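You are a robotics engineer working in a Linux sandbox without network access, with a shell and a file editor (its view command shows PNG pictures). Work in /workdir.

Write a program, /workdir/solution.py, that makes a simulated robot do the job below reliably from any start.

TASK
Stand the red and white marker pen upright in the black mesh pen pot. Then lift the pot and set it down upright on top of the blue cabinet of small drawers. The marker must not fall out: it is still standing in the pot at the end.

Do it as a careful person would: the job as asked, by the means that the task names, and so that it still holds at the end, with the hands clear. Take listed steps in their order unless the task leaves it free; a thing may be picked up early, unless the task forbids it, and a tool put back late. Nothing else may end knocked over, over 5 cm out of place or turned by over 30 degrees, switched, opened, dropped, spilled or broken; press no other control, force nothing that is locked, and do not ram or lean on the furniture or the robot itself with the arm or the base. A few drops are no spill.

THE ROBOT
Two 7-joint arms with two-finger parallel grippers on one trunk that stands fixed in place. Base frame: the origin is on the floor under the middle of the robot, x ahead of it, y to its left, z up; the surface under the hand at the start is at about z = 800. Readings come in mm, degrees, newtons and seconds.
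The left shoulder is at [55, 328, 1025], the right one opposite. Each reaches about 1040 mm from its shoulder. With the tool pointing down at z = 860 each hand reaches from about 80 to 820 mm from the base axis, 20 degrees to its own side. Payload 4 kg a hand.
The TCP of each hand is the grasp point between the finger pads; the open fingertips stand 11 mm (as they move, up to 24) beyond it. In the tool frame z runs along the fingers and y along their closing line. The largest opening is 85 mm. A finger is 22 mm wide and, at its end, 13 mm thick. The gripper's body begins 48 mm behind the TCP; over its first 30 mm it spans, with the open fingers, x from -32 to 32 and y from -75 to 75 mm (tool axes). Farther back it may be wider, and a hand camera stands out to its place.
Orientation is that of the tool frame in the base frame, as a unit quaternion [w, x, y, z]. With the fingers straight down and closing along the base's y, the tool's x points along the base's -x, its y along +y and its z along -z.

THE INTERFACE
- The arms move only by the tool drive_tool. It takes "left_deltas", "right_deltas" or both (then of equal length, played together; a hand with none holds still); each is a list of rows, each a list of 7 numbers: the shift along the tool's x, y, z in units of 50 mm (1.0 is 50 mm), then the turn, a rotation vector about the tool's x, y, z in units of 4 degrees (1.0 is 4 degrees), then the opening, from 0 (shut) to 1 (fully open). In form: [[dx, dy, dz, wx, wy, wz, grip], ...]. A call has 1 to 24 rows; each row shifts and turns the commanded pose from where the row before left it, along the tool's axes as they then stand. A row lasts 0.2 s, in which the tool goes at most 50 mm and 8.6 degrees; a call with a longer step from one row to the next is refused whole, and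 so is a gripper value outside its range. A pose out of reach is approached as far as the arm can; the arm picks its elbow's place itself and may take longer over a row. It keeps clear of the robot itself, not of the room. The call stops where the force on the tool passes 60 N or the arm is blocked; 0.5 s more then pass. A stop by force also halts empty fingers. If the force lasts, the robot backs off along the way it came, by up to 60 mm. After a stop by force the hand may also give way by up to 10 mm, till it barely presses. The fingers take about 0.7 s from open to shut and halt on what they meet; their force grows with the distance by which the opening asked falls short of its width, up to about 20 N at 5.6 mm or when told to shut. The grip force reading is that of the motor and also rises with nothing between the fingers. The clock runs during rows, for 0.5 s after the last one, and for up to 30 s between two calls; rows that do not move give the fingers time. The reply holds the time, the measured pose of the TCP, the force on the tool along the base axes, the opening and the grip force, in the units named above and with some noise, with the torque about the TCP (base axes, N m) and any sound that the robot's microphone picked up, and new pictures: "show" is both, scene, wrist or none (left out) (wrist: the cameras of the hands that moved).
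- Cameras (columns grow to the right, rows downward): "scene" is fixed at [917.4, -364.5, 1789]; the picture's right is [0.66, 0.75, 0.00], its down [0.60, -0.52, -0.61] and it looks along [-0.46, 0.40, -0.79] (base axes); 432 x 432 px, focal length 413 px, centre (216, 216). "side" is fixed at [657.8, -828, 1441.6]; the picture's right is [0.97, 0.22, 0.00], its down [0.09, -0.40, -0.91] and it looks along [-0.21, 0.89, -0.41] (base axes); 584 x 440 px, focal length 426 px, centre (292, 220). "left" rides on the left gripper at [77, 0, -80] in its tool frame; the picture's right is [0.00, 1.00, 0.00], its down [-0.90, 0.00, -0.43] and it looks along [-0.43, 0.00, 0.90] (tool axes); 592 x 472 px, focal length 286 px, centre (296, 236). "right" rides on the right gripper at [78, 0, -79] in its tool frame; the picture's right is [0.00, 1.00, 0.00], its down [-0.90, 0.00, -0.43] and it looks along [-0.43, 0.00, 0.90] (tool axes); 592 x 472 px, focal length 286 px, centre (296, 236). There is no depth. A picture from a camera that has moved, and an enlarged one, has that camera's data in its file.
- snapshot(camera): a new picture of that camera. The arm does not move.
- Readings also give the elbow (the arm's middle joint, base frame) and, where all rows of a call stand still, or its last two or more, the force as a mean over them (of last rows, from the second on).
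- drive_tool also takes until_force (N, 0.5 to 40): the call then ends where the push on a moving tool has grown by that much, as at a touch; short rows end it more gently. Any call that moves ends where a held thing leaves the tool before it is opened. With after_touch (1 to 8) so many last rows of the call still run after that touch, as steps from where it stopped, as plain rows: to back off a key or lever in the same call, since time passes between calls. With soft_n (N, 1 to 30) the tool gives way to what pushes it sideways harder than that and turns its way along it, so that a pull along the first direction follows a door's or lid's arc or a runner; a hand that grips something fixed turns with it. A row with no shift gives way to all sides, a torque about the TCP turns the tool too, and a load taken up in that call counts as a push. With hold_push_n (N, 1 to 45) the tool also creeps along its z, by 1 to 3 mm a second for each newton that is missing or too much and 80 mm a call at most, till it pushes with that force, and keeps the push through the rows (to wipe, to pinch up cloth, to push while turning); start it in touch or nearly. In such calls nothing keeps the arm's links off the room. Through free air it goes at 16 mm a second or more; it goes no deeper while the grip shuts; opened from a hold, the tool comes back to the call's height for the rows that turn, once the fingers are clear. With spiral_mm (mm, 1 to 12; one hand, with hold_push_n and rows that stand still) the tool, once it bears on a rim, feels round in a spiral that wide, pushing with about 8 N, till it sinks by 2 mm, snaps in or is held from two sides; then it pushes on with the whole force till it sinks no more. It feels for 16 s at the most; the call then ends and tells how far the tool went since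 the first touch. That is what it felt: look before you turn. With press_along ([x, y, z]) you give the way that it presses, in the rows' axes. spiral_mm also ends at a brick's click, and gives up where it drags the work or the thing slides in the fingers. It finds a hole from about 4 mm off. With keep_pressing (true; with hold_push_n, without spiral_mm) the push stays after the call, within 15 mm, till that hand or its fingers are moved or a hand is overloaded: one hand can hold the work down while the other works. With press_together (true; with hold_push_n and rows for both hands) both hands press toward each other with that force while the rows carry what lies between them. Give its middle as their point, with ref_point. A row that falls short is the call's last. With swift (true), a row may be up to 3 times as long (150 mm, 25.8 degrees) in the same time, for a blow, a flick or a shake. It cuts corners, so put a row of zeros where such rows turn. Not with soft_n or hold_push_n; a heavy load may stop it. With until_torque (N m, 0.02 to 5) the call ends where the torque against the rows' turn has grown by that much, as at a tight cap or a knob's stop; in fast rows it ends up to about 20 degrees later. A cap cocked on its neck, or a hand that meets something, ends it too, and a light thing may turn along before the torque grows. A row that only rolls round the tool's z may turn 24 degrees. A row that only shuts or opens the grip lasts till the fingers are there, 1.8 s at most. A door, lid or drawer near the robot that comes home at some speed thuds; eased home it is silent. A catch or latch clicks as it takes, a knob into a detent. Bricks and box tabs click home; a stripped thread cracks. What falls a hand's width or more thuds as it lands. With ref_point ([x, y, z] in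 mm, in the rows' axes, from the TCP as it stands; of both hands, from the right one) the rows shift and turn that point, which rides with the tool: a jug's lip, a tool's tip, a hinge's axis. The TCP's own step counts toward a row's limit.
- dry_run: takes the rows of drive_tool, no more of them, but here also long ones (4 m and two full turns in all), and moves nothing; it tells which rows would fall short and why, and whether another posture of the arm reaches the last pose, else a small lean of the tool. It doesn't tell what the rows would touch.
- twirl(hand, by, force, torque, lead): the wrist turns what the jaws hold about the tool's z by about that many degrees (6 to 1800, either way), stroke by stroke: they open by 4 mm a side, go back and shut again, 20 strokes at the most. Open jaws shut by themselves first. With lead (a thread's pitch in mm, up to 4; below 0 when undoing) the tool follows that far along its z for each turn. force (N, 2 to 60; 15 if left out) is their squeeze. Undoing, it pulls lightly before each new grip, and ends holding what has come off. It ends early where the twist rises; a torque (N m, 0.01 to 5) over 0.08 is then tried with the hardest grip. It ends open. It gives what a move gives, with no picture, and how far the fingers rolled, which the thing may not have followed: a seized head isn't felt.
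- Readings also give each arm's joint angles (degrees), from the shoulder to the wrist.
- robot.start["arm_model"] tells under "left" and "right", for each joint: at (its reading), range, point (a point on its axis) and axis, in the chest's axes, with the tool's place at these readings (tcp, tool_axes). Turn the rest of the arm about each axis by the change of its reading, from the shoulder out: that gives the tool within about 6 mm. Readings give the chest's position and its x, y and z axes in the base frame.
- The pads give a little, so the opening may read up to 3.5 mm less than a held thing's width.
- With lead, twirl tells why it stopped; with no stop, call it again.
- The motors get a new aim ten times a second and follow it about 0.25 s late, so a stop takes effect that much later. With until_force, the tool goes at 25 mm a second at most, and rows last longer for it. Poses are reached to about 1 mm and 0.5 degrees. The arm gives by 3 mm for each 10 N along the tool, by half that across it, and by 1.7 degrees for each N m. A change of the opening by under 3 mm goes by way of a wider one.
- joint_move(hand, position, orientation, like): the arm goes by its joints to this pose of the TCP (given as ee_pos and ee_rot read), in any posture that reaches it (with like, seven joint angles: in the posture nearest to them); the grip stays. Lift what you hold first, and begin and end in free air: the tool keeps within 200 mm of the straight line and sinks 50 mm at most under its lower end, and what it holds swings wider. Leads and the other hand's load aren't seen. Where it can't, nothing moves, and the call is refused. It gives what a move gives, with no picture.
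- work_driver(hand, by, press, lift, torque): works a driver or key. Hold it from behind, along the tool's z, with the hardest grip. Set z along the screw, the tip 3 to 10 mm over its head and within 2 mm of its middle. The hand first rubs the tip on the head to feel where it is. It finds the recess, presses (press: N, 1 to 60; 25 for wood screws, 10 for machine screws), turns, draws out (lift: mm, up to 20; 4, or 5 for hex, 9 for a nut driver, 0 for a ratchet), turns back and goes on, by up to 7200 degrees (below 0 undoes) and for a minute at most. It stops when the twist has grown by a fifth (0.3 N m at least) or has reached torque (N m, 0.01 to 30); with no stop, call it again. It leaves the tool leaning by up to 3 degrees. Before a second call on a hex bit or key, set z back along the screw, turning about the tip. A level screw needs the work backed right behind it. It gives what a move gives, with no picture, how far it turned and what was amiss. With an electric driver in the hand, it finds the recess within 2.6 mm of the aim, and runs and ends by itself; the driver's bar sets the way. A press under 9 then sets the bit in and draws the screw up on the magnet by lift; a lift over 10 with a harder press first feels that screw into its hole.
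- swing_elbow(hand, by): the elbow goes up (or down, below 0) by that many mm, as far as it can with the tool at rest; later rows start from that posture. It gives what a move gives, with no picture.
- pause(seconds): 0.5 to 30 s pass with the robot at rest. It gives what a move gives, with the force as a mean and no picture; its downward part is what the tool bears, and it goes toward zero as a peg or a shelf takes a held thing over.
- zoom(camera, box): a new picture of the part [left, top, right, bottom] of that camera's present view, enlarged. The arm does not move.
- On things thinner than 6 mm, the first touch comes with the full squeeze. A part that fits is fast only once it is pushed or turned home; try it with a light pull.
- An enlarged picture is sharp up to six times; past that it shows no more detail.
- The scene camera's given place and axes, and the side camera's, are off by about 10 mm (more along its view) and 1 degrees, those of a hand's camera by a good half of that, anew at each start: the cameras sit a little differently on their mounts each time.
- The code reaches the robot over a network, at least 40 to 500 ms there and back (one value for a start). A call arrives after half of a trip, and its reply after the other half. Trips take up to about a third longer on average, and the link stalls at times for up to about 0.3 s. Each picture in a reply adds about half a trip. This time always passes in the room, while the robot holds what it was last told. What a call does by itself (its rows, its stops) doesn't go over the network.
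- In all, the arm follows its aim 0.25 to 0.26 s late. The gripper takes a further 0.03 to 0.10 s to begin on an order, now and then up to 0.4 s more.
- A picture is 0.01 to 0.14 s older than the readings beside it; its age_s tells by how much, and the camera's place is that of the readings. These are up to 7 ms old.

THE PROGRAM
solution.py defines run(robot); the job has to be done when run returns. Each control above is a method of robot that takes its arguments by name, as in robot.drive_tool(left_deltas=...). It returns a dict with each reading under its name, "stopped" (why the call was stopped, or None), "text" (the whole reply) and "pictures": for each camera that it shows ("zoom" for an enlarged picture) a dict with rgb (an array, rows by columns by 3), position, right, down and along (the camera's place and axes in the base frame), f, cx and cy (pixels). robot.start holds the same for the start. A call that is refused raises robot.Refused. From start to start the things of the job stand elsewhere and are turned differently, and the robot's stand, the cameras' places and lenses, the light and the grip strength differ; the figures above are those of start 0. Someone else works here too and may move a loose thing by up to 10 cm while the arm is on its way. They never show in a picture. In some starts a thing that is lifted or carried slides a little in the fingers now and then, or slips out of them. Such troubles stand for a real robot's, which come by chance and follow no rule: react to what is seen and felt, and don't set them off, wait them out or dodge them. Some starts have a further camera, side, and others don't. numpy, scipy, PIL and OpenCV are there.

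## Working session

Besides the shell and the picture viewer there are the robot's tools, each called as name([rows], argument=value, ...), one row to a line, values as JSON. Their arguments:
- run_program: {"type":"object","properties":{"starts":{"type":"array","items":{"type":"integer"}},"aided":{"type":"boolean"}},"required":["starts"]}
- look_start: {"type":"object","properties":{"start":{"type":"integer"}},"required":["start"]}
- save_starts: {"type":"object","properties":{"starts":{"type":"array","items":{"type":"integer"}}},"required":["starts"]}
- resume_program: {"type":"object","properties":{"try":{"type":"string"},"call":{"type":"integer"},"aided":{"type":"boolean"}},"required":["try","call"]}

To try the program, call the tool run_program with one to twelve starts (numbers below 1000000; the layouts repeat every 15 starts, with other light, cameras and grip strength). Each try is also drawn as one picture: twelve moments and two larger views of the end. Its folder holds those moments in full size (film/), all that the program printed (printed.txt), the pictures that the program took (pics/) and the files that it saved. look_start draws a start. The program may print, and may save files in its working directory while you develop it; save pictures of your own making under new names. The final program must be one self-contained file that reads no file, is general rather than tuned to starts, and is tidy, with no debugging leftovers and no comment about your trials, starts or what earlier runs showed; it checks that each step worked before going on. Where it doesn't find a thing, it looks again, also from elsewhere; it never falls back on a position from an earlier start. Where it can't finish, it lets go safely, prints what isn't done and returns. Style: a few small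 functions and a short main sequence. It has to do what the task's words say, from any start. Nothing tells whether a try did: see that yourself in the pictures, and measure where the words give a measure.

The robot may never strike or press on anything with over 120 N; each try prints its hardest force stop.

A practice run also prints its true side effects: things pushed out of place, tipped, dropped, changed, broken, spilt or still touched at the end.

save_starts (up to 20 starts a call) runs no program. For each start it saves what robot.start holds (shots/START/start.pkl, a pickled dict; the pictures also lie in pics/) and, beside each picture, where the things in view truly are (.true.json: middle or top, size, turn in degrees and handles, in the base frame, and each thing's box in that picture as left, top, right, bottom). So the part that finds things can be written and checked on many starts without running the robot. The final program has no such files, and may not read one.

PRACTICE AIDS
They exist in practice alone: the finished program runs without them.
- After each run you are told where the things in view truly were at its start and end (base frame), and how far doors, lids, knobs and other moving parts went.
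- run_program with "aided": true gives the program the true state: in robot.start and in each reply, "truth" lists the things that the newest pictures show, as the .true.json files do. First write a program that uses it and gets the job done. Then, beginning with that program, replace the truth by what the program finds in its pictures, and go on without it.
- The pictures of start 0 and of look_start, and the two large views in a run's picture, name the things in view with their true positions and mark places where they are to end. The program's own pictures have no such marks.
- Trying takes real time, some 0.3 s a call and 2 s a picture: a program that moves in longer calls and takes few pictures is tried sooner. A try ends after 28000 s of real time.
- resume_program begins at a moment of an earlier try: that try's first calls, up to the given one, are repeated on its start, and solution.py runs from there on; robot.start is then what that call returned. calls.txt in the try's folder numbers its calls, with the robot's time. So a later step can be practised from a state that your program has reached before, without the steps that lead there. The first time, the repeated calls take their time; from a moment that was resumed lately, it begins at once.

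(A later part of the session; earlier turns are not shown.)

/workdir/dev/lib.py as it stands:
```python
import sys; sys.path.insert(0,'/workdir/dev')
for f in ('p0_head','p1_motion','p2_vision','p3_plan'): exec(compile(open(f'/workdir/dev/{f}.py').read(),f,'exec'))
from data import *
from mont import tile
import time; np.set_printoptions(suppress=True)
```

```bash
cd /workdir/dev; cat build.sh; cat p0_head.py p1_motion.py
```

```text
#!/bin/sh
cd /workdir
if [ "$1" = final ]; then cat dev/p0_head.py dev/p1_motion.py dev/p2_vision.py dev/p3_plan.py dev/p4_main.py | grep -v '#D$' > solution.py
else cat dev/p0_head.py dev/p1_motion.py dev/p2_vision.py dev/p3_plan.py dev/p4_main.py dev/debug.py > solution.py; fi
python3 -c "import ast;ast.parse(open('solution.py').read())" && wc -l solution.py
"""Stand the marker in the mesh pot, then set the pot on top of the blue cabinet.

Lengths are in mm and angles in degrees.  A pose is a 4 x 4 matrix in the base frame.
"""
from itertools import chain, product

import cv2
import numpy as np
from scipy.ndimage import label, map_coordinates
from scipy.spatial.transform import Rotation as Rot

HANDS = ("left", "right")
UP = np.array([0.0, 0.0, 1.0])
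BENCH, CLUTTER = 800.0, 35.0
CABINET = np.array([400.0, 160.0, 300.0])
POT_RADIUS, POT_HEIGHT, POT_FLOOR = 40.0, 98.0, 7.0
PEN_LENGTH, PEN_RADIUS, PEN_CAP = 135.0, 9.0, 45.0
OPEN = 85.0
ATTEMPTS = 7


class Trouble(Exception):
    """A step didn't work."""


def require(condition, trouble):
    if not condition:
        raise Trouble(trouble)


# ---------------------------------------------------------------- poses

def pose(position=(0, 0, 0), axes="z", angles=0):
    """The pose at a position, turned by Euler angles."""
    result = np.eye(4)
    result[:3, :3] = Rot.from_euler(axes, angles, degrees=True).as_matrix()
    result[:3, 3] = position
    return result


def aim(position, heading, tilt):
    """A tool pose, camera on top, with the fingers tilted from straight down toward a heading."""
    return pose(position, "ZYX", [heading, -tilt, 180])


def carried(frame, points):
    """Points given in a frame (or in many), in the base frame."""
    return np.asarray(points) @ np.swapaxes(frame[..., :3, :3], -1, -2) + frame[..., None, :3, 3]


def raised(frame, height):
    return pose(height * UP) @ frame


def backed(tool, distance):
    return tool @ pose([0, 0, -distance])


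def between(start, end, count):
    """Evenly spaced poses after start, up to and with end."""
    turn = Rot.from_matrix(start[:3, :3].T @ end[:3, :3]).as_rotvec()
    share = np.arange(1, count + 1)[:, None] / count
    poses = np.tile(np.eye(4), (count, 1, 1))
    poses[:, :3, :3] = start[:3, :3] @ Rot.from_rotvec(share * turn).as_matrix()
    poses[:, :3, 3] = start[:3, 3] + share * (end - start)[:3, 3]
    return list(poses)


def apart(a, b):
    """The distance and the angle between two poses."""
    return np.linalg.norm((a - b)[:3, 3]), np.degrees(Rot.from_matrix(a[:3, :3].T @ b[:3, :3]).magnitude())


def heading_of(vector):
    return np.degrees(np.arctan2(vector[1], vector[0]))


def unit(vectors):
    return vectors / (np.linalg.norm(vectors, axis=-1, keepdims=True) + 1e-9)


def grid(*ranges):
    return np.array(list(product(*ranges)), float)

# ---------------------------------------------------------------- arms

HAND_BALLS = np.array(
    [(0, 0, -z, 46) for z in (310, 260, 210)] + [(0, 0, -165, 42), (0, 0, -120, 42), (0, 0, -75, 30),
     (82, 0, -98, 26), (-40, 0, -102, 26), (58, 26, -153, 28), (58, -26, -153, 28)]
    + [(0, y, z, 20) for y in (-58, 58) for z in (-80, -40)], float)


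class Arm:
    """The kinematics of one arm; every method works on many postures at once."""

    def __init__(self, start, hand):
        model, chest = start["arm_model"][hand], np.array(start["chest axes"])
        self.at, self.limits = np.array(model["at"]), np.array(model["range"]).T
        self.points = np.array(model["point"]) @ chest + start["chest position"]
        self.axes = np.array(model["axis"]) @ chest
        self.tool = pose(np.array(model["tcp"]) @ chest + start["chest position"])
        self.tool[:3, :3] = (np.array(model["tool_axes"]) @ chest).T
        tool, points, axes = (part[0] for part in self.forward(np.zeros((1, 7))))
        self.signs = np.sign(axes[:, 1] + axes[:, 2])
        self.shoulder = points[1]
        self.lengths = np.diff([points[1, 2], points[3, 2], points[5, 2], tool[2, 3]])

    def forward(self, joints):
        """The tool's pose, and a point on each joint's axis with that axis."""
        frame, points, axes = np.tile(np.eye(4), (len(joints), 1, 1)), [], []
        for point, axis, angle in zip(self.points, self.axes, np.radians(joints - self.at).T):
            points.append(carried(frame, [point])[:, 0])
            axes.append(frame[:, :3, :3] @ axis)
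            frame[:, :3, :3] = frame[:, :3, :3] @ Rot.from_rotvec(angle[:, None] * axis).as_matrix()
            frame[:, :3, 3] = points[-1] - frame[:, :3, :3] @ point
        return frame @ self.tool, np.stack(points, 1), np.stack(axes, 1)

    def postures(self, tools, swivel, flip):
        """Joint angles for tool poses, with the elbow swung off its highest place and the wrist flipped or not."""
        upper, fore, hand = self.lengths
        reach = tools[:, :3, 3] - hand * tools[:, :3, 2] - self.shoulder
        span = np.linalg.norm(reach, axis=1)
        bend = np.arccos(np.clip((span ** 2 - upper ** 2 - fore ** 2) / (2 * upper * fore), -1, 1))
        rise = np.arctan2(fore * np.sin(bend), upper + fore * np.cos(bend))
        turns = np.c_[np.arctan2(reach[:, 1], reach[:, 0]), np.arccos(reach[:, 2] / span), np.radians(swivel)]
        arm = Rot.from_euler("ZYZ", turns) * Rot.from_euler("y", -rise[:, None])
        tool = Rot.from_matrix(tools[:, :3, :3]) * Rot.from_euler("z", np.pi)
        shoulder = arm.as_euler("ZYZ", degrees=True)
        wrist = ((arm * Rot.from_euler("y", bend[:, None])).inv() * tool).as_euler("ZYZ", degrees=True)
        for angles, other in ((shoulder, abs(shoulder[:, 2]) > 90), (wrist, flip)):
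            angles[other] = (angles[other] * [1, -1, 1] + [360, 180, 360]) % 360 - 180
        return np.c_[shoulder, np.degrees(bend), wrist] * self.signs

    def follow(self, joints, tools):
        """The nearest joint angles that bring the tool to these poses, and whether they do."""
        for _ in range(5):
            now, points, axes = self.forward(joints)
            turn = Rot.from_matrix(tools[:, :3, :3] @ now[:, :3, :3].transpose(0, 2, 1)).as_rotvec()
            error = np.c_[(tools - now)[:, :3, 3] / 300, turn]
            effect = np.concatenate([np.cross(axes, now[:, None, :3, 3] - points) / 300, axes], 2)
            step = effect @ np.linalg.solve(effect.transpose(0, 2, 1) @ effect + 1e-3 * np.eye(6), error[..., None])
            joints = joints + np.degrees(step[..., 0])
        return joints, np.linalg.norm(error, axis=1) < 0.005

    def balls(self, joints, extra):
        """Centres and radii of balls that cover the arm, the hand and the extra ones in the tool's frame."""
        tool, points, _ = self.forward(joints)
        links = [points[:, j] + share * (points[:, j + 2] - points[:, j])
                 for j in (1, 3) for share in np.arange(0, 1, 0.2)]
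        hand = np.vstack([HAND_BALLS, *extra])
        return (np.concatenate([np.stack(links, 1), carried(tool, hand[:, :3])], 1),
                np.r_[np.full(len(links), 52), hand[:, 3]])


def finger_balls(gap):
    return [(0, side * (gap / 2 + 5), z, 13) for side in (-1, 1) for z in (-15, fingertip(gap) - 12)]


def fingertip(gap):
    """How far the fingers stand beyond the TCP."""
    return 24 - 13 * (gap / OPEN) ** 2


def box_distance(points, half):
    excess = abs(points) - half
    return np.linalg.norm(np.maximum(excess, 0), axis=-1) + np.minimum(excess.max(-1), 0)


class Rig:
    """The robot, with what it knows of the room: it plans and makes moves that keep clear."""

    def __init__(self, robot):
        self.robot, self.now = robot, robot.start
        self.arms = {hand: Arm(robot.start, hand) for hand in HANDS}
        self.grip = dict.fromkeys(HANDS, 1.0)
        self.cameras = sorted(robot.start["pictures"])
        self.mounts = dict.fromkeys(HANDS, np.zeros(3))
        for hand in HANDS:
            self.view(hand, robot.start)
        self.cabinet, self.pot, self.filled = find_cabinet(self.view("scene", robot.start)), None, False
        self.load, self.way_back, self.visited = [], [], []

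    def view(self, camera, reply):
        """The view in a reply; a hand's camera is put where the open fingers last showed it to sit."""
        view = View(reply["pictures"][camera])
        if camera in HANDS:
            mount = find_mount(view, self.tool(camera), self.gap(camera)) if self.gap(camera) > OPEN - 2 else None
            self.mounts[camera] = self.mounts[camera] if mount is None else mount
            view.eye += self.tool(camera)[:3, :3] @ self.mounts[camera]
        return view

    def look(self, camera):
        return self.view(camera, self.robot.snapshot(camera=camera))

    def visits(self, tools, radius):
        """For each pose, how often a hand has already looked from, or been stopped, about there."""
        return np.array([sum(apart(tool, before)[0] < radius for before in self.visited) for tool in tools])

    def joints(self, hand):
        return np.array([self.now[hand + "_joint angles"]])

    def gap(self, hand):
        return self.now[hand + "_finger_gap"]

    def tool(self, hand):
        tool = pose(self.now[hand + "_ee_pos"])
        tool[:3, :3] = Rot.from_quat(np.roll(self.now[hand + "_ee_rot"], -1)).as_matrix()
        return tool

    def clearance(self, hand, joints, extra, mind_pot=True, clutter=0):
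        """The least distance to the bench, cabinet, wall, pot, mast and other arm, for each posture."""
        centres, radii = self.arms[hand].balls(joints, extra)
        other = HANDS[hand == "left"]
        others, other_radii = self.arms[other].balls(self.joints(other), finger_balls(OPEN))
        distances = [centres[..., 2] - BENCH - clutter,
                     box_distance(centres - [-50, 0, 1200], [70, 60, 420]),
                     (np.linalg.norm(centres[:, :, None] - others, axis=-1) - other_radii).min(-1) - 20]
        if self.cabinet is not None:
            local = carried(np.linalg.inv(self.cabinet), centres)
            distances += [box_distance(local - [0, -4, CABINET[2] / 2], CABINET / 2 + [0, 4, 0]),
                          CABINET[1] / 2 + 10 - local[..., 1]]
        if mind_pot and self.pot is not None:
            offset = centres - self.pot
            side = np.stack([np.hypot(offset[..., 0], offset[..., 1]), offset[..., 2]], -1)
            distances.append(box_distance(side, [POT_RADIUS, POT_HEIGHT + clutter]))
        return (np.min(distances, 0) - radii).min(1)

    def rate(self, hand, paths, extra, here=False, **room_for):
        """For each path of tool poses, the cost of the best posture to begin it in, and that posture."""
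        arm, paths = self.arms[hand], np.array(paths)
        ways = list(product(range(len(paths)), [0] if here else range(-60, 61, 20), [False] if here else [False, True]))
        index, swivel, flip = map(np.array, zip(*ways))
        first = self.joints(hand).repeat(len(index), 0) if here else arm.postures(paths[index, 0], swivel, flip)
        joints, strain = first, np.zeros(len(index))
        base = (swivel / 60) ** 2 + abs(first - self.joints(hand)).max(1) / 200 + (first[:, 4] / 150) ** 2
        for step in range(paths.shape[1]):
            joints, reached = arm.follow(joints, paths[index, step])
            slack = np.minimum(joints - arm.limits[0], arm.limits[1] - joints).min(1)
            room = self.clearance(hand, joints, extra, **room_for)
            tight = np.maximum(1 - np.array([slack / 30, joints[:, 3] / 60, room / 40]), 0)
            strain = np.maximum(strain, [3, 3, 4] @ tight ** 2)
            keep = reached & (slack > 3) & (room > 2)
            index, first, joints, strain, base = (a[keep] for a in (index, first if step else joints, joints, strain, base))
            if not keep.any():
                break
        costs, postures = np.full(len(paths), np.inf), np.zeros((len(paths), 7))
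        for k in np.argsort(-base - strain):
            costs[index[k]], postures[index[k]] = base[k] + strain[k], first[k]
        return costs, postures

    def route(self, hand, goal, extra):
        """Postures that lead to the goal posture: directly, or else by way of a third one."""
        start, limits = self.joints(hand)[0], self.arms[hand].limits
        first, last = self.clearance(hand, np.array([start, goal]), extra, clutter=CLUTTER) - 3
        needed = np.min([first + np.arange(50), last + np.arange(50)[::-1], np.full(50, 20)], 0)
        spread = np.linspace(0, 60, 1500)[:, None] * np.random.default_rng(0).normal(size=(1500, 7))
        vias = np.clip((start + goal) / 2 + spread, limits[0] + 10, limits[1] - 10)
        for via in vias[self.clearance(hand, vias, extra, clutter=CLUTTER) > 20]:
            way = np.vstack([np.linspace(start, via, 25), np.linspace(via, goal, 25)])
            if np.all(self.clearance(hand, way, extra, clutter=CLUTTER) > needed):
                return [start, via, goal]
        raise Trouble(f"the {hand} arm has no clear way")

    def travel(self, hand, goal):
        """Goes through free air to a posture, in legs short enough to stay on the planned way."""
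        stops = self.route(hand, goal, finger_balls(self.gap(hand)) + self.load)
        for a, b in zip(stops, stops[1:]):
            for joints in np.linspace(a, b, int(abs(b - a).max() // 70) + 2)[1:]:
                tools = self.arms[hand].forward(np.linspace(self.joints(hand)[0], joints, 6))[0]
                turn = np.roll(Rot.from_matrix(tools[-1, :3, :3]).as_quat(), 1)
                try:
                    self.now = self.robot.joint_move(hand=hand, position=tools[-1, :3, 3].tolist(),
                                                     orientation=turn.tolist(), like=joints.tolist())
                except self.robot.Refused:
                    self.move(hand, *tools[1:])
                require(not self.now["stopped"], f"the {hand} arm was stopped on its way")
        self.move(hand)

    def rows(self, hand, tools, step):
        """The rows that lead along straight lines through these poses."""
        rows, last = [], self.tool(hand)
        for tool in tools:
            distance, angle = apart(last, tool)
            for stop in between(last, tool, int(max(distance / step, angle / 6)) + 1):
                change, last = np.linalg.inv(last) @ stop, stop
                turn = Rot.from_matrix(change[:3, :3]).as_rotvec(degrees=True)
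                rows.append([*(change[:3, 3] / 50).tolist(), *(turn / 4).tolist(), self.grip[hand]])
        return rows

    def move(self, hand, *tools, step=25, **stops):
        """Moves along straight lines and comes to rest; tells whether a touch that was asked for ended it."""
        rows = self.rows(hand, tools, step) + [[0.0] * 6 + [self.grip[hand]]] * 2
        for first in range(0, len(rows), 24):
            self.now = self.robot.drive_tool(**{hand + "_deltas": rows[first:first + 24]}, show="none", **stops)
            if self.now["stopped"]:
                require(stops, f"the {hand} arm was stopped on its way")
                return True
        require(not tools or np.all(np.less(apart(self.tool(hand), tools[-1]), [8, 4])), f"the {hand} hand fell short")
        return False

    def set_gap(self, hand, gap):
        self.grip[hand] = gap / OPEN
        self.move(hand)

    def release(self, hand, gap):
        self.set_gap(hand, gap)
        self.load, self.way_back = [], []

    def park(self, hand):
        """Draws an arm back to its own side, from where its camera overlooks the bench."""
        postures = np.array([[swing, -15, 0, 100, -20, 65, 35] for swing in (-10, 5, 20, 35)], float)
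        room = self.clearance(hand, postures, finger_balls(OPEN))
        goal = postures[np.argmax(np.minimum(room, 60))]
        if room.max() > 20 and abs(goal - self.joints(hand)).max() > 20:
            self.travel(hand, goal)
```

```bash
cd /workdir/dev; cat p2_vision.py
```

```text
# ---------------------------------------------------------------- pictures

class View:
    """A picture with its camera, and layers that tell how light, pale, red and blue it is."""

    def __init__(self, picture):
        self.eye = np.array(picture["position"], float)
        self.axes = np.array([picture[name] for name in ("right", "down", "along")])
        self.focal, self.centre = picture["f"], np.array([picture["cx"], picture["cy"]]) - 0.5
        r, g, b = cv2.GaussianBlur(picture["rgb"].astype(float) + 8, (0, 0), 0.7).transpose(2, 0, 1)
        self.light, self.pale = np.log(r + g + b), np.log(b)
        self.red = np.clip(((r - g) / (r + g) - 0.18) / 0.24, 0, 1)
        self.blue = (b - r) / (b + r) > 0.13

    def pixels(self, points):
        local = (points - self.eye) @ self.axes.T
        return self.centre + self.focal * local[..., :2] / np.maximum(local[..., 2:], 1e-3)

    def rays(self, pixels):
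        return unit(np.c_[(pixels - self.centre) / self.focal, np.ones(len(pixels))] @ self.axes)

    def grain(self, points):
        """The width of a pixel at these points."""
        return np.linalg.norm(points - self.eye, axis=-1) / self.focal

    def read(self, layer, pixels):
        """A layer's values at these pixels, NaN outside the picture."""
        return map_coordinates(layer, [pixels[..., 1], pixels[..., 0]], order=1, cval=np.nan)

    def across(self, line, width):
        """How light it is on one side of a line of points, on the line and on its other side."""
        pixels = self.pixels(line)
        normals = unit(np.gradient(pixels, axis=-2)[..., ::-1] * [1, -1])
        normals *= np.maximum(width / self.grain(line), 2)[..., None]
        return [self.read(self.light, pixels + side * normals) for side in (1, 0, -1)]


def mean_within(values, low, high):
    """The mean over the last axis of values held within bounds; what is out of the picture counts as nought."""
    return np.nan_to_num(np.clip(values, low, high)).mean(-1)


def climb(score, guesses, steps):
    """Goes from the best guess, by ever finer steps, to a peak of the score; gives its place and height."""
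    moves = grid(*[(0, -0.5, 0.5, -1, 1)] * len(steps)) * steps
    for _ in range(8):
        scores = score(guesses)
        best = guesses[np.argmax(scores)]
        guesses, moves = best + moves, moves * 0.6
    return best, scores.max()


def find_mount(view, tool, gap):
    """How far a hand's camera sits off its given place (tool axes), by the open fingers' outline; or None."""
    ends = [[(9.7, 5, 9), (9.7, 1.5, 9)], [(7, 0, 11), (-7, 0, 11)], [(-10.6, 0, 5), (-10.6, 0, -14)]]
    edges = np.array([np.linspace(*pair, 5) for pair in ends]) + [0, gap / 2, 0]
    edges = np.concatenate([edges[:, ::-1], edges * [1, -1, 1]])

    def score(shifts):
        outside, _, inside = view.across(carried(tool, edges - shifts[:, None, None]), 1)
        fingers = mean_within((outside - inside).reshape(len(shifts), 2, -1), -0.3, 1)
        return (fingers.mean(1) + fingers.min(1)) / 2

    shift, quality = climb(score, grid(range(-18, 19, 2), np.arange(-15, 16, 1.5), range(-24, 25, 2)), [2, 1.5, 2])
    print("# mount", shift.round(1), round(quality, 2))  #D
    return shift if quality > 0.6 else None


def find_pot(view, near=None):
    """The point that the pot stands on, a dark ring over a dark disc: on the bench, or near a point; or None."""
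    ring = np.array([pose(angles=angle)[:3, 0] for angle in range(0, 360, 10)])

    def score(bases):
        outer, rim, inner = view.across(bases[:, None] + (POT_RADIUS + 0.5) * ring + (POT_HEIGHT - 3) * UP, 5)
        inside, _, outside = view.across(bases[:, None] + (POT_RADIUS + 2) * ring + 3 * UP, 4)
        rim, floor = mean_within((outer + inner) / 2 - rim, -0.3, 0.7), mean_within(outside - inside, -0.3, 0.9)
        return np.minimum(rim + floor / 2, 3 * np.minimum(rim, floor))

    if near is None:
        guesses = grid(range(200, 1000, 5), range(-600, 600, 5), [BENCH])
    else:
        guesses = near + grid(range(-30, 31, 2), range(-30, 31, 2), [0])
    base, quality = climb(score, guesses, [5, 5, 0])
    print("# pot", base.round(1), round(quality, 2))  #D
    return base if quality > (0.47 if near is None else 0.3) else None


def pen_scores(view, caps, axes):
    """How well markers with their caps' middles here, pointing these ways, match the picture."""
    sides = unit(np.cross(axes, view.eye - caps))
    frames = np.stack([axes, sides, np.cross(sides, axes)], 1)

    def read(layer, along, around, radius):
        points = [(x, radius * np.sin(angle), radius * np.cos(angle)) for x in along for angle in np.radians(around)]
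        return view.read(layer, view.pixels(caps[:, None] + np.array(points) @ frames))

    def red(*where):
        return mean_within(read(view.red, *where), 0, 1)

    blur = max(3, 2.5 * view.grain(caps[0]))
    cap, barrel, tail = (-22, -19, -10, 0, 10, 19), (-98, -90, -80, -50, -40, -32), (-110, -107)
    past = 23.5 + blur * np.r_[0.5, 1]
    beyond = np.minimum(red(past, [0], 6), red(past, [180], 6)) + red(-past, (-30, 0, 30), 9)
    cap = red(cap, (-45, -20, 0, 20, 45), 9) - red(cap, (-90, 90), 10 + blur) - beyond / 4
    tail = np.minimum(red(tail, (-30, 0, 30), 8) - red(tail, (-90, 90), 9 + blur), 0.5)
    barrel = read(view.pale, barrel, (-25, 25), 8) - read(view.pale, barrel, (-90, 90), 9 + blur)
    return np.maximum(cap, 0) * (0.3 + 0.6 * tail + 2 * mean_within(barrel, -0.2, 0.2))


def find_pen(view, near=None):
    """The pose of the marker lying on the bench, x toward its cap: anywhere, or near a pose; or None."""
    def score(guesses):
        x, y, turn = guesses.T
        return pen_scores(view, np.c_[x, y, 0 * x + BENCH + PEN_RADIUS], np.c_[np.cos(turn), np.sin(turn), 0 * x])

    if near is None:
        rays = view.rays(cv2.connectedComponentsWithStats(np.uint8(view.red > 0.6))[3])
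        spots, turns = view.eye + rays * (BENCH + PEN_RADIUS - view.eye[2]) / rays[:, 2:], np.arange(0, 360, 5)
    else:
        spots, turns = carried(near, [[PEN_CAP, 0, 0]]), heading_of(near[:, 0]) + np.r_[-3, 0, 3]
    fits = [climb(score, grid(x + np.r_[-6, 0, 6], y + np.r_[-6, 0, 6], np.radians(turns)), [5, 5, 0.08])
            for x, y, _ in spots]
    (x, y, turn), quality = max(fits, key=lambda fit: fit[1])
    pen = pose([x, y, BENCH + PEN_RADIUS], "z", np.degrees(turn)) @ pose([-PEN_CAP, 0, 0])
    print("# pen", pen[:3, 3].round(1), round(np.degrees(turn)), round(quality, 2))  #D
    return pen if quality > (0.48 if near is None else 0.3) else None


def red_stretch(view, pen):
    """The middle and the length of the red that a hand's camera sees along a held marker's supposed axis."""
    along = np.arange(-20, 110, 0.5)
    strip = view.read(view.red, view.pixels(carried(pen, grid(along, range(-8, 9), [0])))).reshape(len(along), -1)
    runs, _ = label((strip > 0.25).sum(1) > 3)
    longest = along[runs == np.bincount(runs, runs > 0).argmax()]
    return np.array([longest.mean(), np.ptp(longest)])


def shows_pen_in(view, pot):
    """Whether the marker stands in a pot, either way up, with one end on the floor and its side against the rim."""
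    def score(guesses):
        x, y, around = guesses.T
        feet = np.c_[np.clip(x, -28, 28), np.clip(y, -28, 28), 0 * x + POT_FLOOR]
        axes = unit(np.c_[28 * np.cos(around), 28 * np.sin(around), 0 * x + POT_HEIGHT] - feet)
        middles = pot + feet + PEN_LENGTH / 2 * axes
        return np.maximum(*(pen_scores(view, middles + PEN_CAP * way, way) for way in (axes, -axes)))

    _, quality = climb(score, grid(range(-24, 25, 8), range(-24, 25, 8), np.arange(0, 6.3, 0.17)), [8, 8, 0.17])
    print("# pen in pot", round(quality, 2))  #D
    return quality > 0.2


def blue_outline(view):
    """Rays to the outline of the largest blue thing in a picture."""
    _, labels, stats, _ = cv2.connectedComponentsWithStats(cv2.dilate(np.uint8(view.blue), np.ones((9, 9))))
    outline = np.zeros(view.blue.shape, np.uint8)
    if len(stats) > 1:
        blue = view.blue & (labels == 1 + stats[1:, cv2.CC_STAT_AREA].argmax())
        cv2.polylines(outline, [cv2.convexHull(np.argwhere(blue)[:, ::-1])], True, 1, 2)
        outline &= blue
    return view.rays(np.argwhere(outline[2:-2, 2:-2])[::4, ::-1] + 2)


def find_cabinet(view, near=None):
    """The pose of the cabinet's base, y toward its back: the box that the blue outline grazes; or None."""
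    rays, level = blue_outline(view), BENCH + CABINET[2] / 2
    if len(rays) < 60:
        return None

    def score(guesses, scale=30):
        turns = Rot.from_euler("z", guesses[:, 2:], degrees=True).as_matrix()
        eyes, ways = (view.eye - np.insert(guesses[:, None, :2], 2, level, 2)) @ turns, rays @ turns + 1e-9
        middles, halves = -eyes / ways, (CABINET / 2 - 2) / abs(ways)
        chords = (middles + halves).min(-1) - (middles - halves).max(-1)
        return (1 / (1 + (chords / scale) ** 2)).mean(1)

    if near is None:
        x, y, _ = view.eye + rays.mean(0) * (level - view.eye[2]) / rays[:, 2].mean()
        guesses = [x, y, 0] + grid(range(-200, 201, 20), range(-200, 201, 20), range(-90, 90, 10))
        guess = climb(lambda guesses: score(guesses, 60), guesses, [20, 20, 10])[0]
    else:
        guess = np.r_[near[:2, 3], heading_of(near[:, 0])]
    (x, y, turn), quality = climb(score, guess + grid(range(-48, 49, 8), range(-48, 49, 8), range(-6, 7, 2)), [8, 8, 2])
    cabinet = pose([x, y, BENCH], "z", turn)
    print("# cabinet", round(x), round(y), round(turn, 1), round(quality, 2), len(rays))  #D
    if quality > 0.4:
        return cabinet if cabinet[:3, 1] @ cabinet[:3, 3] > 0 else cabinet @ pose(angles=180)
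```

```bash
cd /workdir/dev; cat p3_plan.py p4_main.py; cat fk.sh
```

```text
# ---------------------------------------------------------------- plans

PEN_GAP = 32.0
POT_HOLD = 74.0


def pen_grasp(pen, pitch, roll):
    """The tool pose that takes a lying marker near its +x end, with the fingertips just off the bench."""
    tool = pen @ pose([PEN_CAP, 0, 0], "x", roll) @ aim([0, 0, 0], 0, pitch)
    tips = [(x, side * (gap / 2 + 8), fingertip(gap)) for x in (-11, 11) for side in (-1, 1) for gap in (17, PEN_GAP)]
    return backed(tool, (carried(tool, tips)[:, 2].min() - BENCH - 1.5) / tool[2, 2])


def pen_balls(held):
    return [(*point, PEN_RADIUS) for point in carried(held, [(x, 0, 0) for x in range(-60, 61, 30)])]


def insertion(pot, held, heading, lean):
    """The tool's path that stands a held marker in the pot, leaning away from the hand."""
    foot = pose(pot + POT_FLOOR * UP, "z", heading) @ pose([18 - 1.6 * lean, 0, 1], "y", lean - 90)
    tool = foot @ pose([PEN_LENGTH / 2, 0, 0]) @ np.linalg.inv(held)
    return [raised(tool, 150), raised(tool, 75), tool, raised(backed(tool, 70), 30)]


def plan_insertion(rig, hand, held):
    ways = list(product(range(-180, 180, 15), (9, 14, 20)))
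    paths = [insertion(rig.pot, held, *way) for way in ways]
    costs, postures = rig.rate(hand, paths, finger_balls(35), mind_pot=False)
    costs += [(lean - 9) / 8 for _, lean in ways]
    best = np.argmin(costs)
    return costs[best], ways[best], postures[best]


def plan_pen(rig, pen):
    """The hand, grasp and posture that suit both picking the marker up and standing it in the pot."""
    plans = []
    for hand, pitch in product(HANDS, (-15, -5, 5, 15, 25)):
        ways = list(product((0, 180), (0, -9, 9, -16, 16)))
        grasps = [pen_grasp(pen @ pose(angles=end), pitch, roll) for end, roll in ways]
        paths = [[backed(grasp, 110), backed(grasp, 55), grasp] for grasp in grasps]
        costs, postures = rig.rate(hand, paths, finger_balls(PEN_GAP))
        if np.isfinite(costs.min()):
            costs += [end / 15 + (roll / 10) ** 2 + ((pitch + 8) / 20) ** 2 for end, roll in ways]
            costs += 8 * rig.visits(grasps, 55)
            best = np.argmin(costs)
            held = np.linalg.inv(pen_grasp(pen, pitch, 0)) @ pen
            plans.append((costs[best] + plan_insertion(rig, hand, held)[0], hand, (pitch, *ways[best]), postures[best]))
    require(any(np.isfinite(plan[0]) for plan in plans), "the marker is out of reach")
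    return min(plans, key=lambda plan: plan[0])[1:]


def pot_grasp(pot, heading, tilt):
    """The tool pose that has the pot between the pads, from the side."""
    return backed(aim(pot + POT_HOLD * UP, heading, tilt), 2)


def pot_path(rig, pot, heading, tilt, turn, shift):
    """The tool's poses before the pot, at it, on the way up and over, on the cabinet and drawn back."""
    grasp = pot_grasp(pot, heading, tilt)
    inward = rig.cabinet[:3, 1]
    away = pose(-inward * np.clip((pot - rig.cabinet[:3, 3]) @ inward + 170, 0, 50))
    place = pot_grasp(carried(rig.cabinet, [[shift, -5, CABINET[2]]])[0], heading_of(inward) + turn, tilt)
    return [raised(backed(grasp, 110), 25), grasp, raised(grasp, 15), away @ raised(grasp, 50),
            away @ raised(grasp, CABINET[2] + 45), raised(place, 45), place, backed(place, 90)]


def plan_pot(rig):
    """The hand, way and posture that suit both picking the pot up and setting it on the cabinet."""
    plans = [(np.inf,)]
    for rank, (tilt, shift) in enumerate([(78, 0), (68, 0), (78, -70), (78, 70), (68, -120), (68, 120)]):
        ways = list(product(range(-180, 180, 15), [tilt], (-60, -40, -20, 0, 25, 50), [shift]))
        paths = [pot_path(rig, rig.pot, *way) for way in ways]
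        swings = np.array([apart(path[1], path[-1])[1] for path in paths])
        paths = [[p[0], *between(*p[:2], 2), *p[2:4], *between(*p[3:5], 4), *between(*p[4:6], 6), *p[6:]] for p in paths]
        for hand in HANDS:
            costs, postures = rig.rate(hand, paths, finger_balls(OPEN), mind_pot=False)
            best = np.argmin(costs + swings / 120)
            plans.append((costs[best] + swings[best] / 120 + rank / 2, hand, ways[best], postures[best]))
        best = min(plans, key=lambda plan: plan[0])
        if best[0] < 2.5 + rank / 2:
            break
    require(np.isfinite(best[0]), "no arm can take the pot to the cabinet")
    return best[1:]



# ---------------------------------------------------------------- looking

def near_views(rig, point, distance, tilts, headings=range(-180, 180, 20), hands=HANDS, count=3):
    """Views of a point by a hand's camera, each from another side."""
    tools = np.array([aim(point, *way) @ pose([distance / 5 - 60, 0, -distance]) for way in product(headings, tilts)])
    for _ in range(count):
        ratings = [rig.rate(hand, tools[:, None], finger_balls(OPEN) + rig.load, clutter=CLUTTER) for hand in hands]
        costs = np.array([cost for cost, _ in ratings]) + 1.5 * rig.visits(tools, 120)
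        if np.isinf(costs.min()):
            return
        arm, best = np.unravel_index(costs.argmin(), costs.shape)
        rig.visited.append(tools[best])
        rig.travel(hands[arm], ratings[arm][1][best])
        view = rig.look(hands[arm])
        if not rig.load:
            rig.park(hands[arm])
        yield view


def far_views(rig):
    """Views of the bench: by each camera in turn from where it is, and then from above one part after another."""
    for _ in rig.cameras:
        rig.cameras = rig.cameras[1:] + rig.cameras[:1]
        yield rig.look(rig.cameras[-1])
    for spot in ((500, 0), (400, -250), (650, -200), (400, 250), (700, 0)):
        yield from near_views(rig, [*spot, BENCH], 420, (15, 30), count=1)


def sight(views, find, name):
    """What the first of these views to show a thing makes of it, and that view."""
    for view in views:
        found = find(view)
        if found is not None:
            return found, view
    raise Trouble(f"the {name} isn't to be seen")


def locate_cabinet(rig):
    if rig.cabinet is None:
        rig.cabinet, _ = sight(far_views(rig), find_cabinet, "cabinet")
    views = near_views(rig, rig.cabinet[:3, 3] + 180 * UP, 420, (50, 60), heading_of(rig.cabinet[:3, 1]) + np.r_[-30:31:15])
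    rig.cabinet, _ = sight(views, lambda view: find_cabinet(view, rig.cabinet), "cabinet")


def locate_pot(rig, hands=HANDS):
    """Takes the pot's place from near by; tells whether the marker stands in it."""
    rig.pot, view = sight(near_views(rig, rig.pot + POT_HEIGHT / 2 * UP, 220, (45, 60), hands=hands), find_pot, "pot")
    return shows_pen_in(view, rig.pot)


def locate_pen(rig):
    pen, _ = sight(far_views(rig), find_pen, "marker")
    return sight(near_views(rig, pen[:3, 3], 220, (10, 25, 40)), find_pen, "marker")[0]


# ---------------------------------------------------------------- steps

def approach(rig, hand, tool, gap, step):
    """Feels its way to a pose, with the fingers so far apart."""
    costs, _ = rig.rate(hand, [between(rig.tool(hand), tool, 3)], finger_balls(gap), mind_pot=gap < OPEN, here=True)
    require(np.isfinite(costs[0]), "the hand's way is blocked")
    rig.grip[hand] = gap / OPEN
    if rig.move(hand, tool, step=step, until_force=4):
        rig.visited.append(tool)
        raise Trouble("the fingers met something")


def take_pen(rig, pen):
    """Picks the marker up by one end; gives the hand, the marker's pose in it and how it looks there."""
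    hand, (pitch, end, roll), posture = plan_pen(rig, pen)
    print("# PLAN pen", hand, pitch, end, roll, posture.round())  #D
    rig.travel(hand, posture)
    for leeway, distance in ((20, 50), (8, 0)):
        expected, pen = pen, find_pen(rig.look(hand))
        require(pen is not None and max(apart(pen, expected)) < leeway, "the marker isn't where it was")
        grasp = pen_grasp(pen @ pose(angles=end), pitch, roll)
        approach(rig, hand, backed(grasp, distance), PEN_GAP, 4)
    rig.set_gap(hand, 0)
    require(12 < rig.gap(hand) < 26, "the marker isn't between the fingers")
    pen = pen @ pose(angles=end)
    held, look = np.linalg.inv(rig.tool(hand)) @ pen, red_stretch(rig.look(hand), pen)
    print("# stretch", look)  #D
    rig.load, rig.way_back = pen_balls(held), [posture, grasp]
    rig.move(hand, backed(grasp, 110))
    check_pen(rig, hand, held, look)
    return hand, held, look


def check_pen(rig, hand, held, look):
    require(rig.gap(hand) > 12, "the marker slipped out")
    change = red_stretch(rig.look(hand), rig.tool(hand) @ held) - look
    print("# change", change)  #D
    require(np.all(abs(change) < [10, 7]), "the marker slid in the fingers")


def stand_pen(rig, hand, held, look):
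    """Lowers the marker into the pot till it touches the floor, and lets go."""
    locate_pot(rig, [hand])
    cost, way, posture = plan_insertion(rig, hand, held)
    print("# PLAN ins", cost, way, posture.round())  #D
    require(np.isfinite(cost), "the pot is out of reach")
    rig.travel(hand, posture)
    check_pen(rig, hand, held, look)
    above, _, standing, drawn_back = insertion(rig.pot, held, *way)
    rig.move(hand, above)
    rig.way_back.insert(0, above)
    require(not rig.move(hand, raised(standing, 18), step=5, until_force=4), "the marker missed the pot's mouth")
    require(rig.move(hand, raised(standing, -15), step=1.5, until_force=3), "the marker found no floor")
    rig.release(hand, 35)
    rig.move(hand, drawn_back)
    rig.set_gap(hand, OPEN)
    require(shows_pen_in(rig.look(hand), rig.pot), "the marker isn't in the pot")
    rig.park(hand)


def take_pot(rig):
    """Closes a hand round the pot; gives the hand and its way on to the cabinet."""
    hand, way, posture = plan_pot(rig)
    print("# PLAN pot", hand, way, posture.round())  #D
    rig.travel(hand, posture)
    for leeway, distance in ((25, 70), (10, 35), (6, 0)):
        pot = find_pot(rig.look(hand), rig.pot)
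        require(pot is not None and np.linalg.norm(pot - rig.pot) < leeway, "the pot isn't where it was")
        rig.pot = pot
        _, grasp, *path = pot_path(rig, pot, *way)
        approach(rig, hand, backed(grasp, distance), OPEN, 5)
    rig.set_gap(hand, 0)
    require(72 < rig.gap(hand) < 83, "the pot isn't between the fingers")
    return hand, path


def shelve_pot(rig, hand, path):
    """Carries the pot up and over, lowers it till it touches the cabinet, and lets go."""
    *stops, place, _ = path
    held = np.linalg.inv(rig.tool(hand)) @ pose(rig.pot)
    for stop in stops:
        rig.way_back.insert(0, rig.tool(hand))
        rig.move(hand, stop, step=15)
        require(rig.gap(hand) > 72, "the pot slipped out")
    rig.way_back.insert(0, rig.tool(hand))
    require(rig.move(hand, raised(place, -12), step=1.5, until_force=4), "the pot found no support")
    rig.release(hand, OPEN)
    rig.pot = (place @ held)[:3, 3]
    rig.move(hand, backed(rig.tool(hand), 90), step=12)
    view = rig.look(hand)
    rig.park(hand)
    views = chain([view], near_views(rig, rig.pot + POT_HEIGHT / 2 * UP, 220, (45, 60)))
    rig.pot, view = sight(views, lambda view: find_pot(view, rig.pot), "pot on the cabinet")
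    require(shows_pen_in(view, rig.pot), "the marker isn't in the pot any more")


def put_back(rig, hand):
    """Takes what a hand holds back along the way it came, and sets it down."""
    while len(rig.way_back) > 1:
        if rig.way_back[0].ndim == 1:
            rig.travel(hand, rig.way_back[0])
        else:
            rig.move(hand, rig.way_back[0], step=15)
        del rig.way_back[0]
    rig.move(hand, raised(rig.way_back[0], -1), step=3, until_force=4)


def let_go(rig):
    """Puts back what is held, draws the hands clear and parks them."""
    for hand in sorted(HANDS, key=rig.grip.get):
        rig.move(hand)
        if rig.way_back and rig.gap(hand) > 10:
            put_back(rig, hand)
        rig.release(hand, np.clip(rig.gap(hand) + 8, PEN_GAP, OPEN))
        if rig.tool(hand)[2, 3] < BENCH + 200:
            ways = [[backed(rig.tool(hand), distance)] for distance in (90, 60, 30)]
            clear = np.isfinite(rig.rate(hand, ways, [], mind_pot=False, here=True)[0])
            rig.move(hand, *(ways[clear.argmax()] if clear.any() else []), step=12)
        rig.set_gap(hand, OPEN)
        rig.park(hand)


def do_job(rig):
    rig.pot, _ = sight(far_views(rig), find_pot, "pot")
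    rig.filled = locate_pot(rig)
    if not rig.filled:
        stand_pen(rig, *take_pen(rig, locate_pen(rig)))
        rig.filled = True
    shelve_pot(rig, *take_pot(rig))


def attempt(rig, *steps):
    """Runs steps till one doesn't work; tells whether all did."""
    try:
        for step in steps:
            step(rig)
    except (Trouble, rig.robot.Refused) as trouble:
        print(f"Stopped short: {trouble}.")
        return False
    return True


def run(robot):
    rig = Rig(robot)
    for step in (locate_cabinet, do_job):
        if not any(attempt(rig, let_go, step) for _ in range(ATTEMPTS)):
            attempt(rig, let_go)
            print("Not done:", "the pot isn't on the cabinet" + ("." if rig.filled else ", nor the marker in it."))
            return
    print("Done: the pot stands on the cabinet with the marker in it.")
#!/bin/sh
# fk.sh a0 a1 wildA b0 b1 wildB
cd /workdir/dev
(OMP_NUM_THREADS=1 timeout ${7:-550} python3 fake.py $1 $2 $3 > /tmp/f0.txt 2>&1 & OMP_NUM_THREADS=1 timeout ${7:-550} python3 fake.py $4 $5 $6 > /tmp/f1.txt 2>&1; wait)
wc -l /tmp/f[01].txt; grep -v "[0-9] Done" /tmp/f[01].txt | cut -c6-260; cat /tmp/f[01].txt | grep -o "low ([-0-9]*, '[a-z]*" | sort -t'(' -k2n | head -8 | tr '\n' ' '
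```

```bash
cd /workdir/dev; cat fake.py; grep -n "clear way" /tmp/f0.txt /tmp/f1.txt | cut -c1-400; grep -n "low (5" /tmp/f0.txt /tmp/f1.txt | cut -c1-400
```

```text
"""kinematic stand-in: the whole program with true 'vision'"""
from mc import *
import lib
for f in ('p0_head','p1_motion','p2_vision','p3_plan','p4_main'): exec(compile(open(f'/workdir/dev/{f}.py').read(),f,'exec'))
lib.Rig.view=lambda *a:None; lib.find_cabinet=lambda *a:None
import io,contextlib
class Fake:
    class Refused(Exception): pass
    def __init__(s,start,W):
        s.start=start; s.W=W; s.arms={h:Arm(start,h) for h in HANDS}; s.q={h:np.array(start[h+'_joint angles']) for h in HANDS}; s.g=dict.fromkeys(HANDS,85.); s.n=0; s.low=(999,''); s.held=None; s.path=0
        s.start=dict(start,**s.reply())
    def T(s,h): return s.arms[h].forward(s.q[h][None])[0][0]
    def reply(s,stopped=None):
        r={'stopped':stopped}
        for h in HANDS:
            T=s.T(h); r[h+'_ee_pos']=T[:3,3].tolist(); r[h+'_ee_rot']=np.roll(Rot.from_matrix(T[:3,:3]).as_quat(),1).tolist(); r[h+'_finger_gap']=s.g[h]; r[h+'_joint angles']=s.q[h].tolist()
        return r
    def watch(s,h,Q,what):
        t=s.W['rig']; t.now=s.reply(); t.pot=s.W['pot']
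        c=t.clearance(h,np.array(Q),finger_balls(s.g[h]) if what=='joint' else [],mind_pot=what=='joint').min()
        if c<s.low[0]: s.low=(round(c),what,s.n)
    def joint_move(s,hand,position,orientation,like):
        s.n+=1; s.path+=abs(s.q[hand]-like).max(); s.watch(hand,np.linspace(s.q[hand],like,12),'joint'); s.q[hand]=np.array(like); return s.reply()
    def drive_tool(s,show=None,until_force=None,**k):
        s.n+=1; (key,rows),=k.items(); h=key[:-7]; T=s.T(h); Q=[s.q[h]]; W=s.W
        for row in rows:
            D=np.eye(4); D[:3,3]=np.array(row[:3])*50; D[:3,:3]=Rot.from_rotvec(np.array(row[3:6])*4,degrees=True).as_matrix(); T=T@D
            if any(row[:6]):
                q,ok=s.arms[h].follow(s.q[h][None],T[None]); s.q[h]=np.clip(q[0],*s.arms[h].limits); Q.append(s.q[h])
            if row[6]==0 and s.g[h]>0 and not s.held:
                s.held=('pen',np.linalg.inv(T)@W['pen']) if T[2,3]<850 else ('pot',np.linalg.inv(T)@pose(W['pot'])); s.g[h]=19. if s.held[0]=='pen' else 78.; s.hand=h
            if s.held and h==s.hand:
                P=T@s.held[1]
                if s.held[0]=='pen': W['pen']=P
                else: W['pot']=P[:3,3]
                if row[6]>0:
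                    if s.held[0]=='pen': W['in']=abs(P[2,0])>.8
                    s.held=None
                elif until_force and row[:3]!=[0,0,0] and ((s.held[0]=='pot' and min(abs(P[2,3]-1100),abs(P[2,3]-800))<1.6) or (s.held[0]=='pen' and abs(P[2,0])>.8 and P[2,3]-67.5*abs(P[2,0])<808)):
                    s.watch(h,Q,'line'); return s.reply('touch')
            if row[6]>0: s.g[h]=row[6]*85
        s.watch(h,Q,'line'); return s.reply()
def trial(n,rng,wild):
    global find_cabinet,find_pot,find_pen,shows_pen_in,red_stretch
    Rig.view=lambda *a:None; Rig.look=lambda *a:None; find_cabinet=lambda *a:None
    truth,pen=make(n)
    if wild:
        while True:
            truth.pot=np.array([rng.uniform(380,780),rng.uniform(-260,260),BENCH]); pen=pose([rng.uniform(330,790),rng.uniform(-300,230),809],'z',rng.uniform(-180,180))
            l=carried(np.linalg.inv(truth.cabinet),[truth.pot,pen[:3,3]])
            if l[0,1]<-132 and l[1,1]<-110 and l[:,0].min()>-200 and l[:,1].min()>-540 and free(truth,pen)>45: break
    W=dict(rig=truth,pen=pen,pot=truth.pot.copy(),**{'in':False}); looks=[0]; mv=rng.random()<.5; pot0=truth.pot.copy()
    find_cabinet=lambda v,near=None: truth.cabinet@pose([*rng.normal(size=2)*(15 if near is None else 3),0],'z',rng.normal()*.5)
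    find_pot=lambda v,near=None: W['pot']+[*rng.normal(size=2)*1.2,0]
    def find_pen(v,near=None):
        looks[0]+=1
        if looks[0]==4 and mv:
            truth.pot=W['pot']
            while True:
                a=rng.uniform(0,6.283); p=pose(rng.uniform(50,100)*np.array([np.cos(a),np.sin(a),0]))@W['pen']@pose(angles=rng.uniform(-8,8))
                if free(truth,p)>12: W['pen']=p; break
        return pose([*rng.normal(size=2)*1.2,0])@W['pen']@pose(angles=rng.normal()*.7)
    shows_pen_in=lambda v,p:W['in']; red_stretch=lambda v,p:np.zeros(2)
    R=Fake(L[n][0],W); t0=time.time()
    with contextlib.redirect_stdout(io.StringIO()) as o: run(R)
    out=[l for l in o.getvalue().split('\n') if l and not l.startswith('#')]
    if mv and out[0].startswith("Stopped short: the marker isn't where"): out=out[1:]
    print(n,pot0[:2].round().tolist(),pen[:2,3].round().tolist(),round(heading_of(pen[:,0])),'moved' if mv else '','low',R.low,'path',round(R.path),'cpu',round(time.time()-t0),'|'.join(x.replace('Stopped short: ','')[:34] for x in out),flush=True)
if __name__=='__main__':
    for k in range(int(sys.argv[1]),int(sys.argv[2])): trial(k%15,np.random.default_rng(k),int(sys.argv[3]))
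/tmp/f0.txt:1:0 [617.0, 53.0] [353.0, -218.0] 159  low (17, 'joint', 92) path 2106 cpu 23 the left arm has no clear way.|Done: the pot stands on the cabine
/tmp/f0.txt:16:0 [617.0, 53.0] [353.0, -218.0] 159  low (20, 'joint', 124) path 2545 cpu 25 the left arm has no clear way.|the left arm has no clear way.|Done: the pot stands on the cabine
/tmp/f1.txt:4:13 [505.0, -143.0] [414.0, 156.0] 129 moved low (5, 'joint', 45) path 1594 cpu 13 Done: the pot stands on the cabine
```

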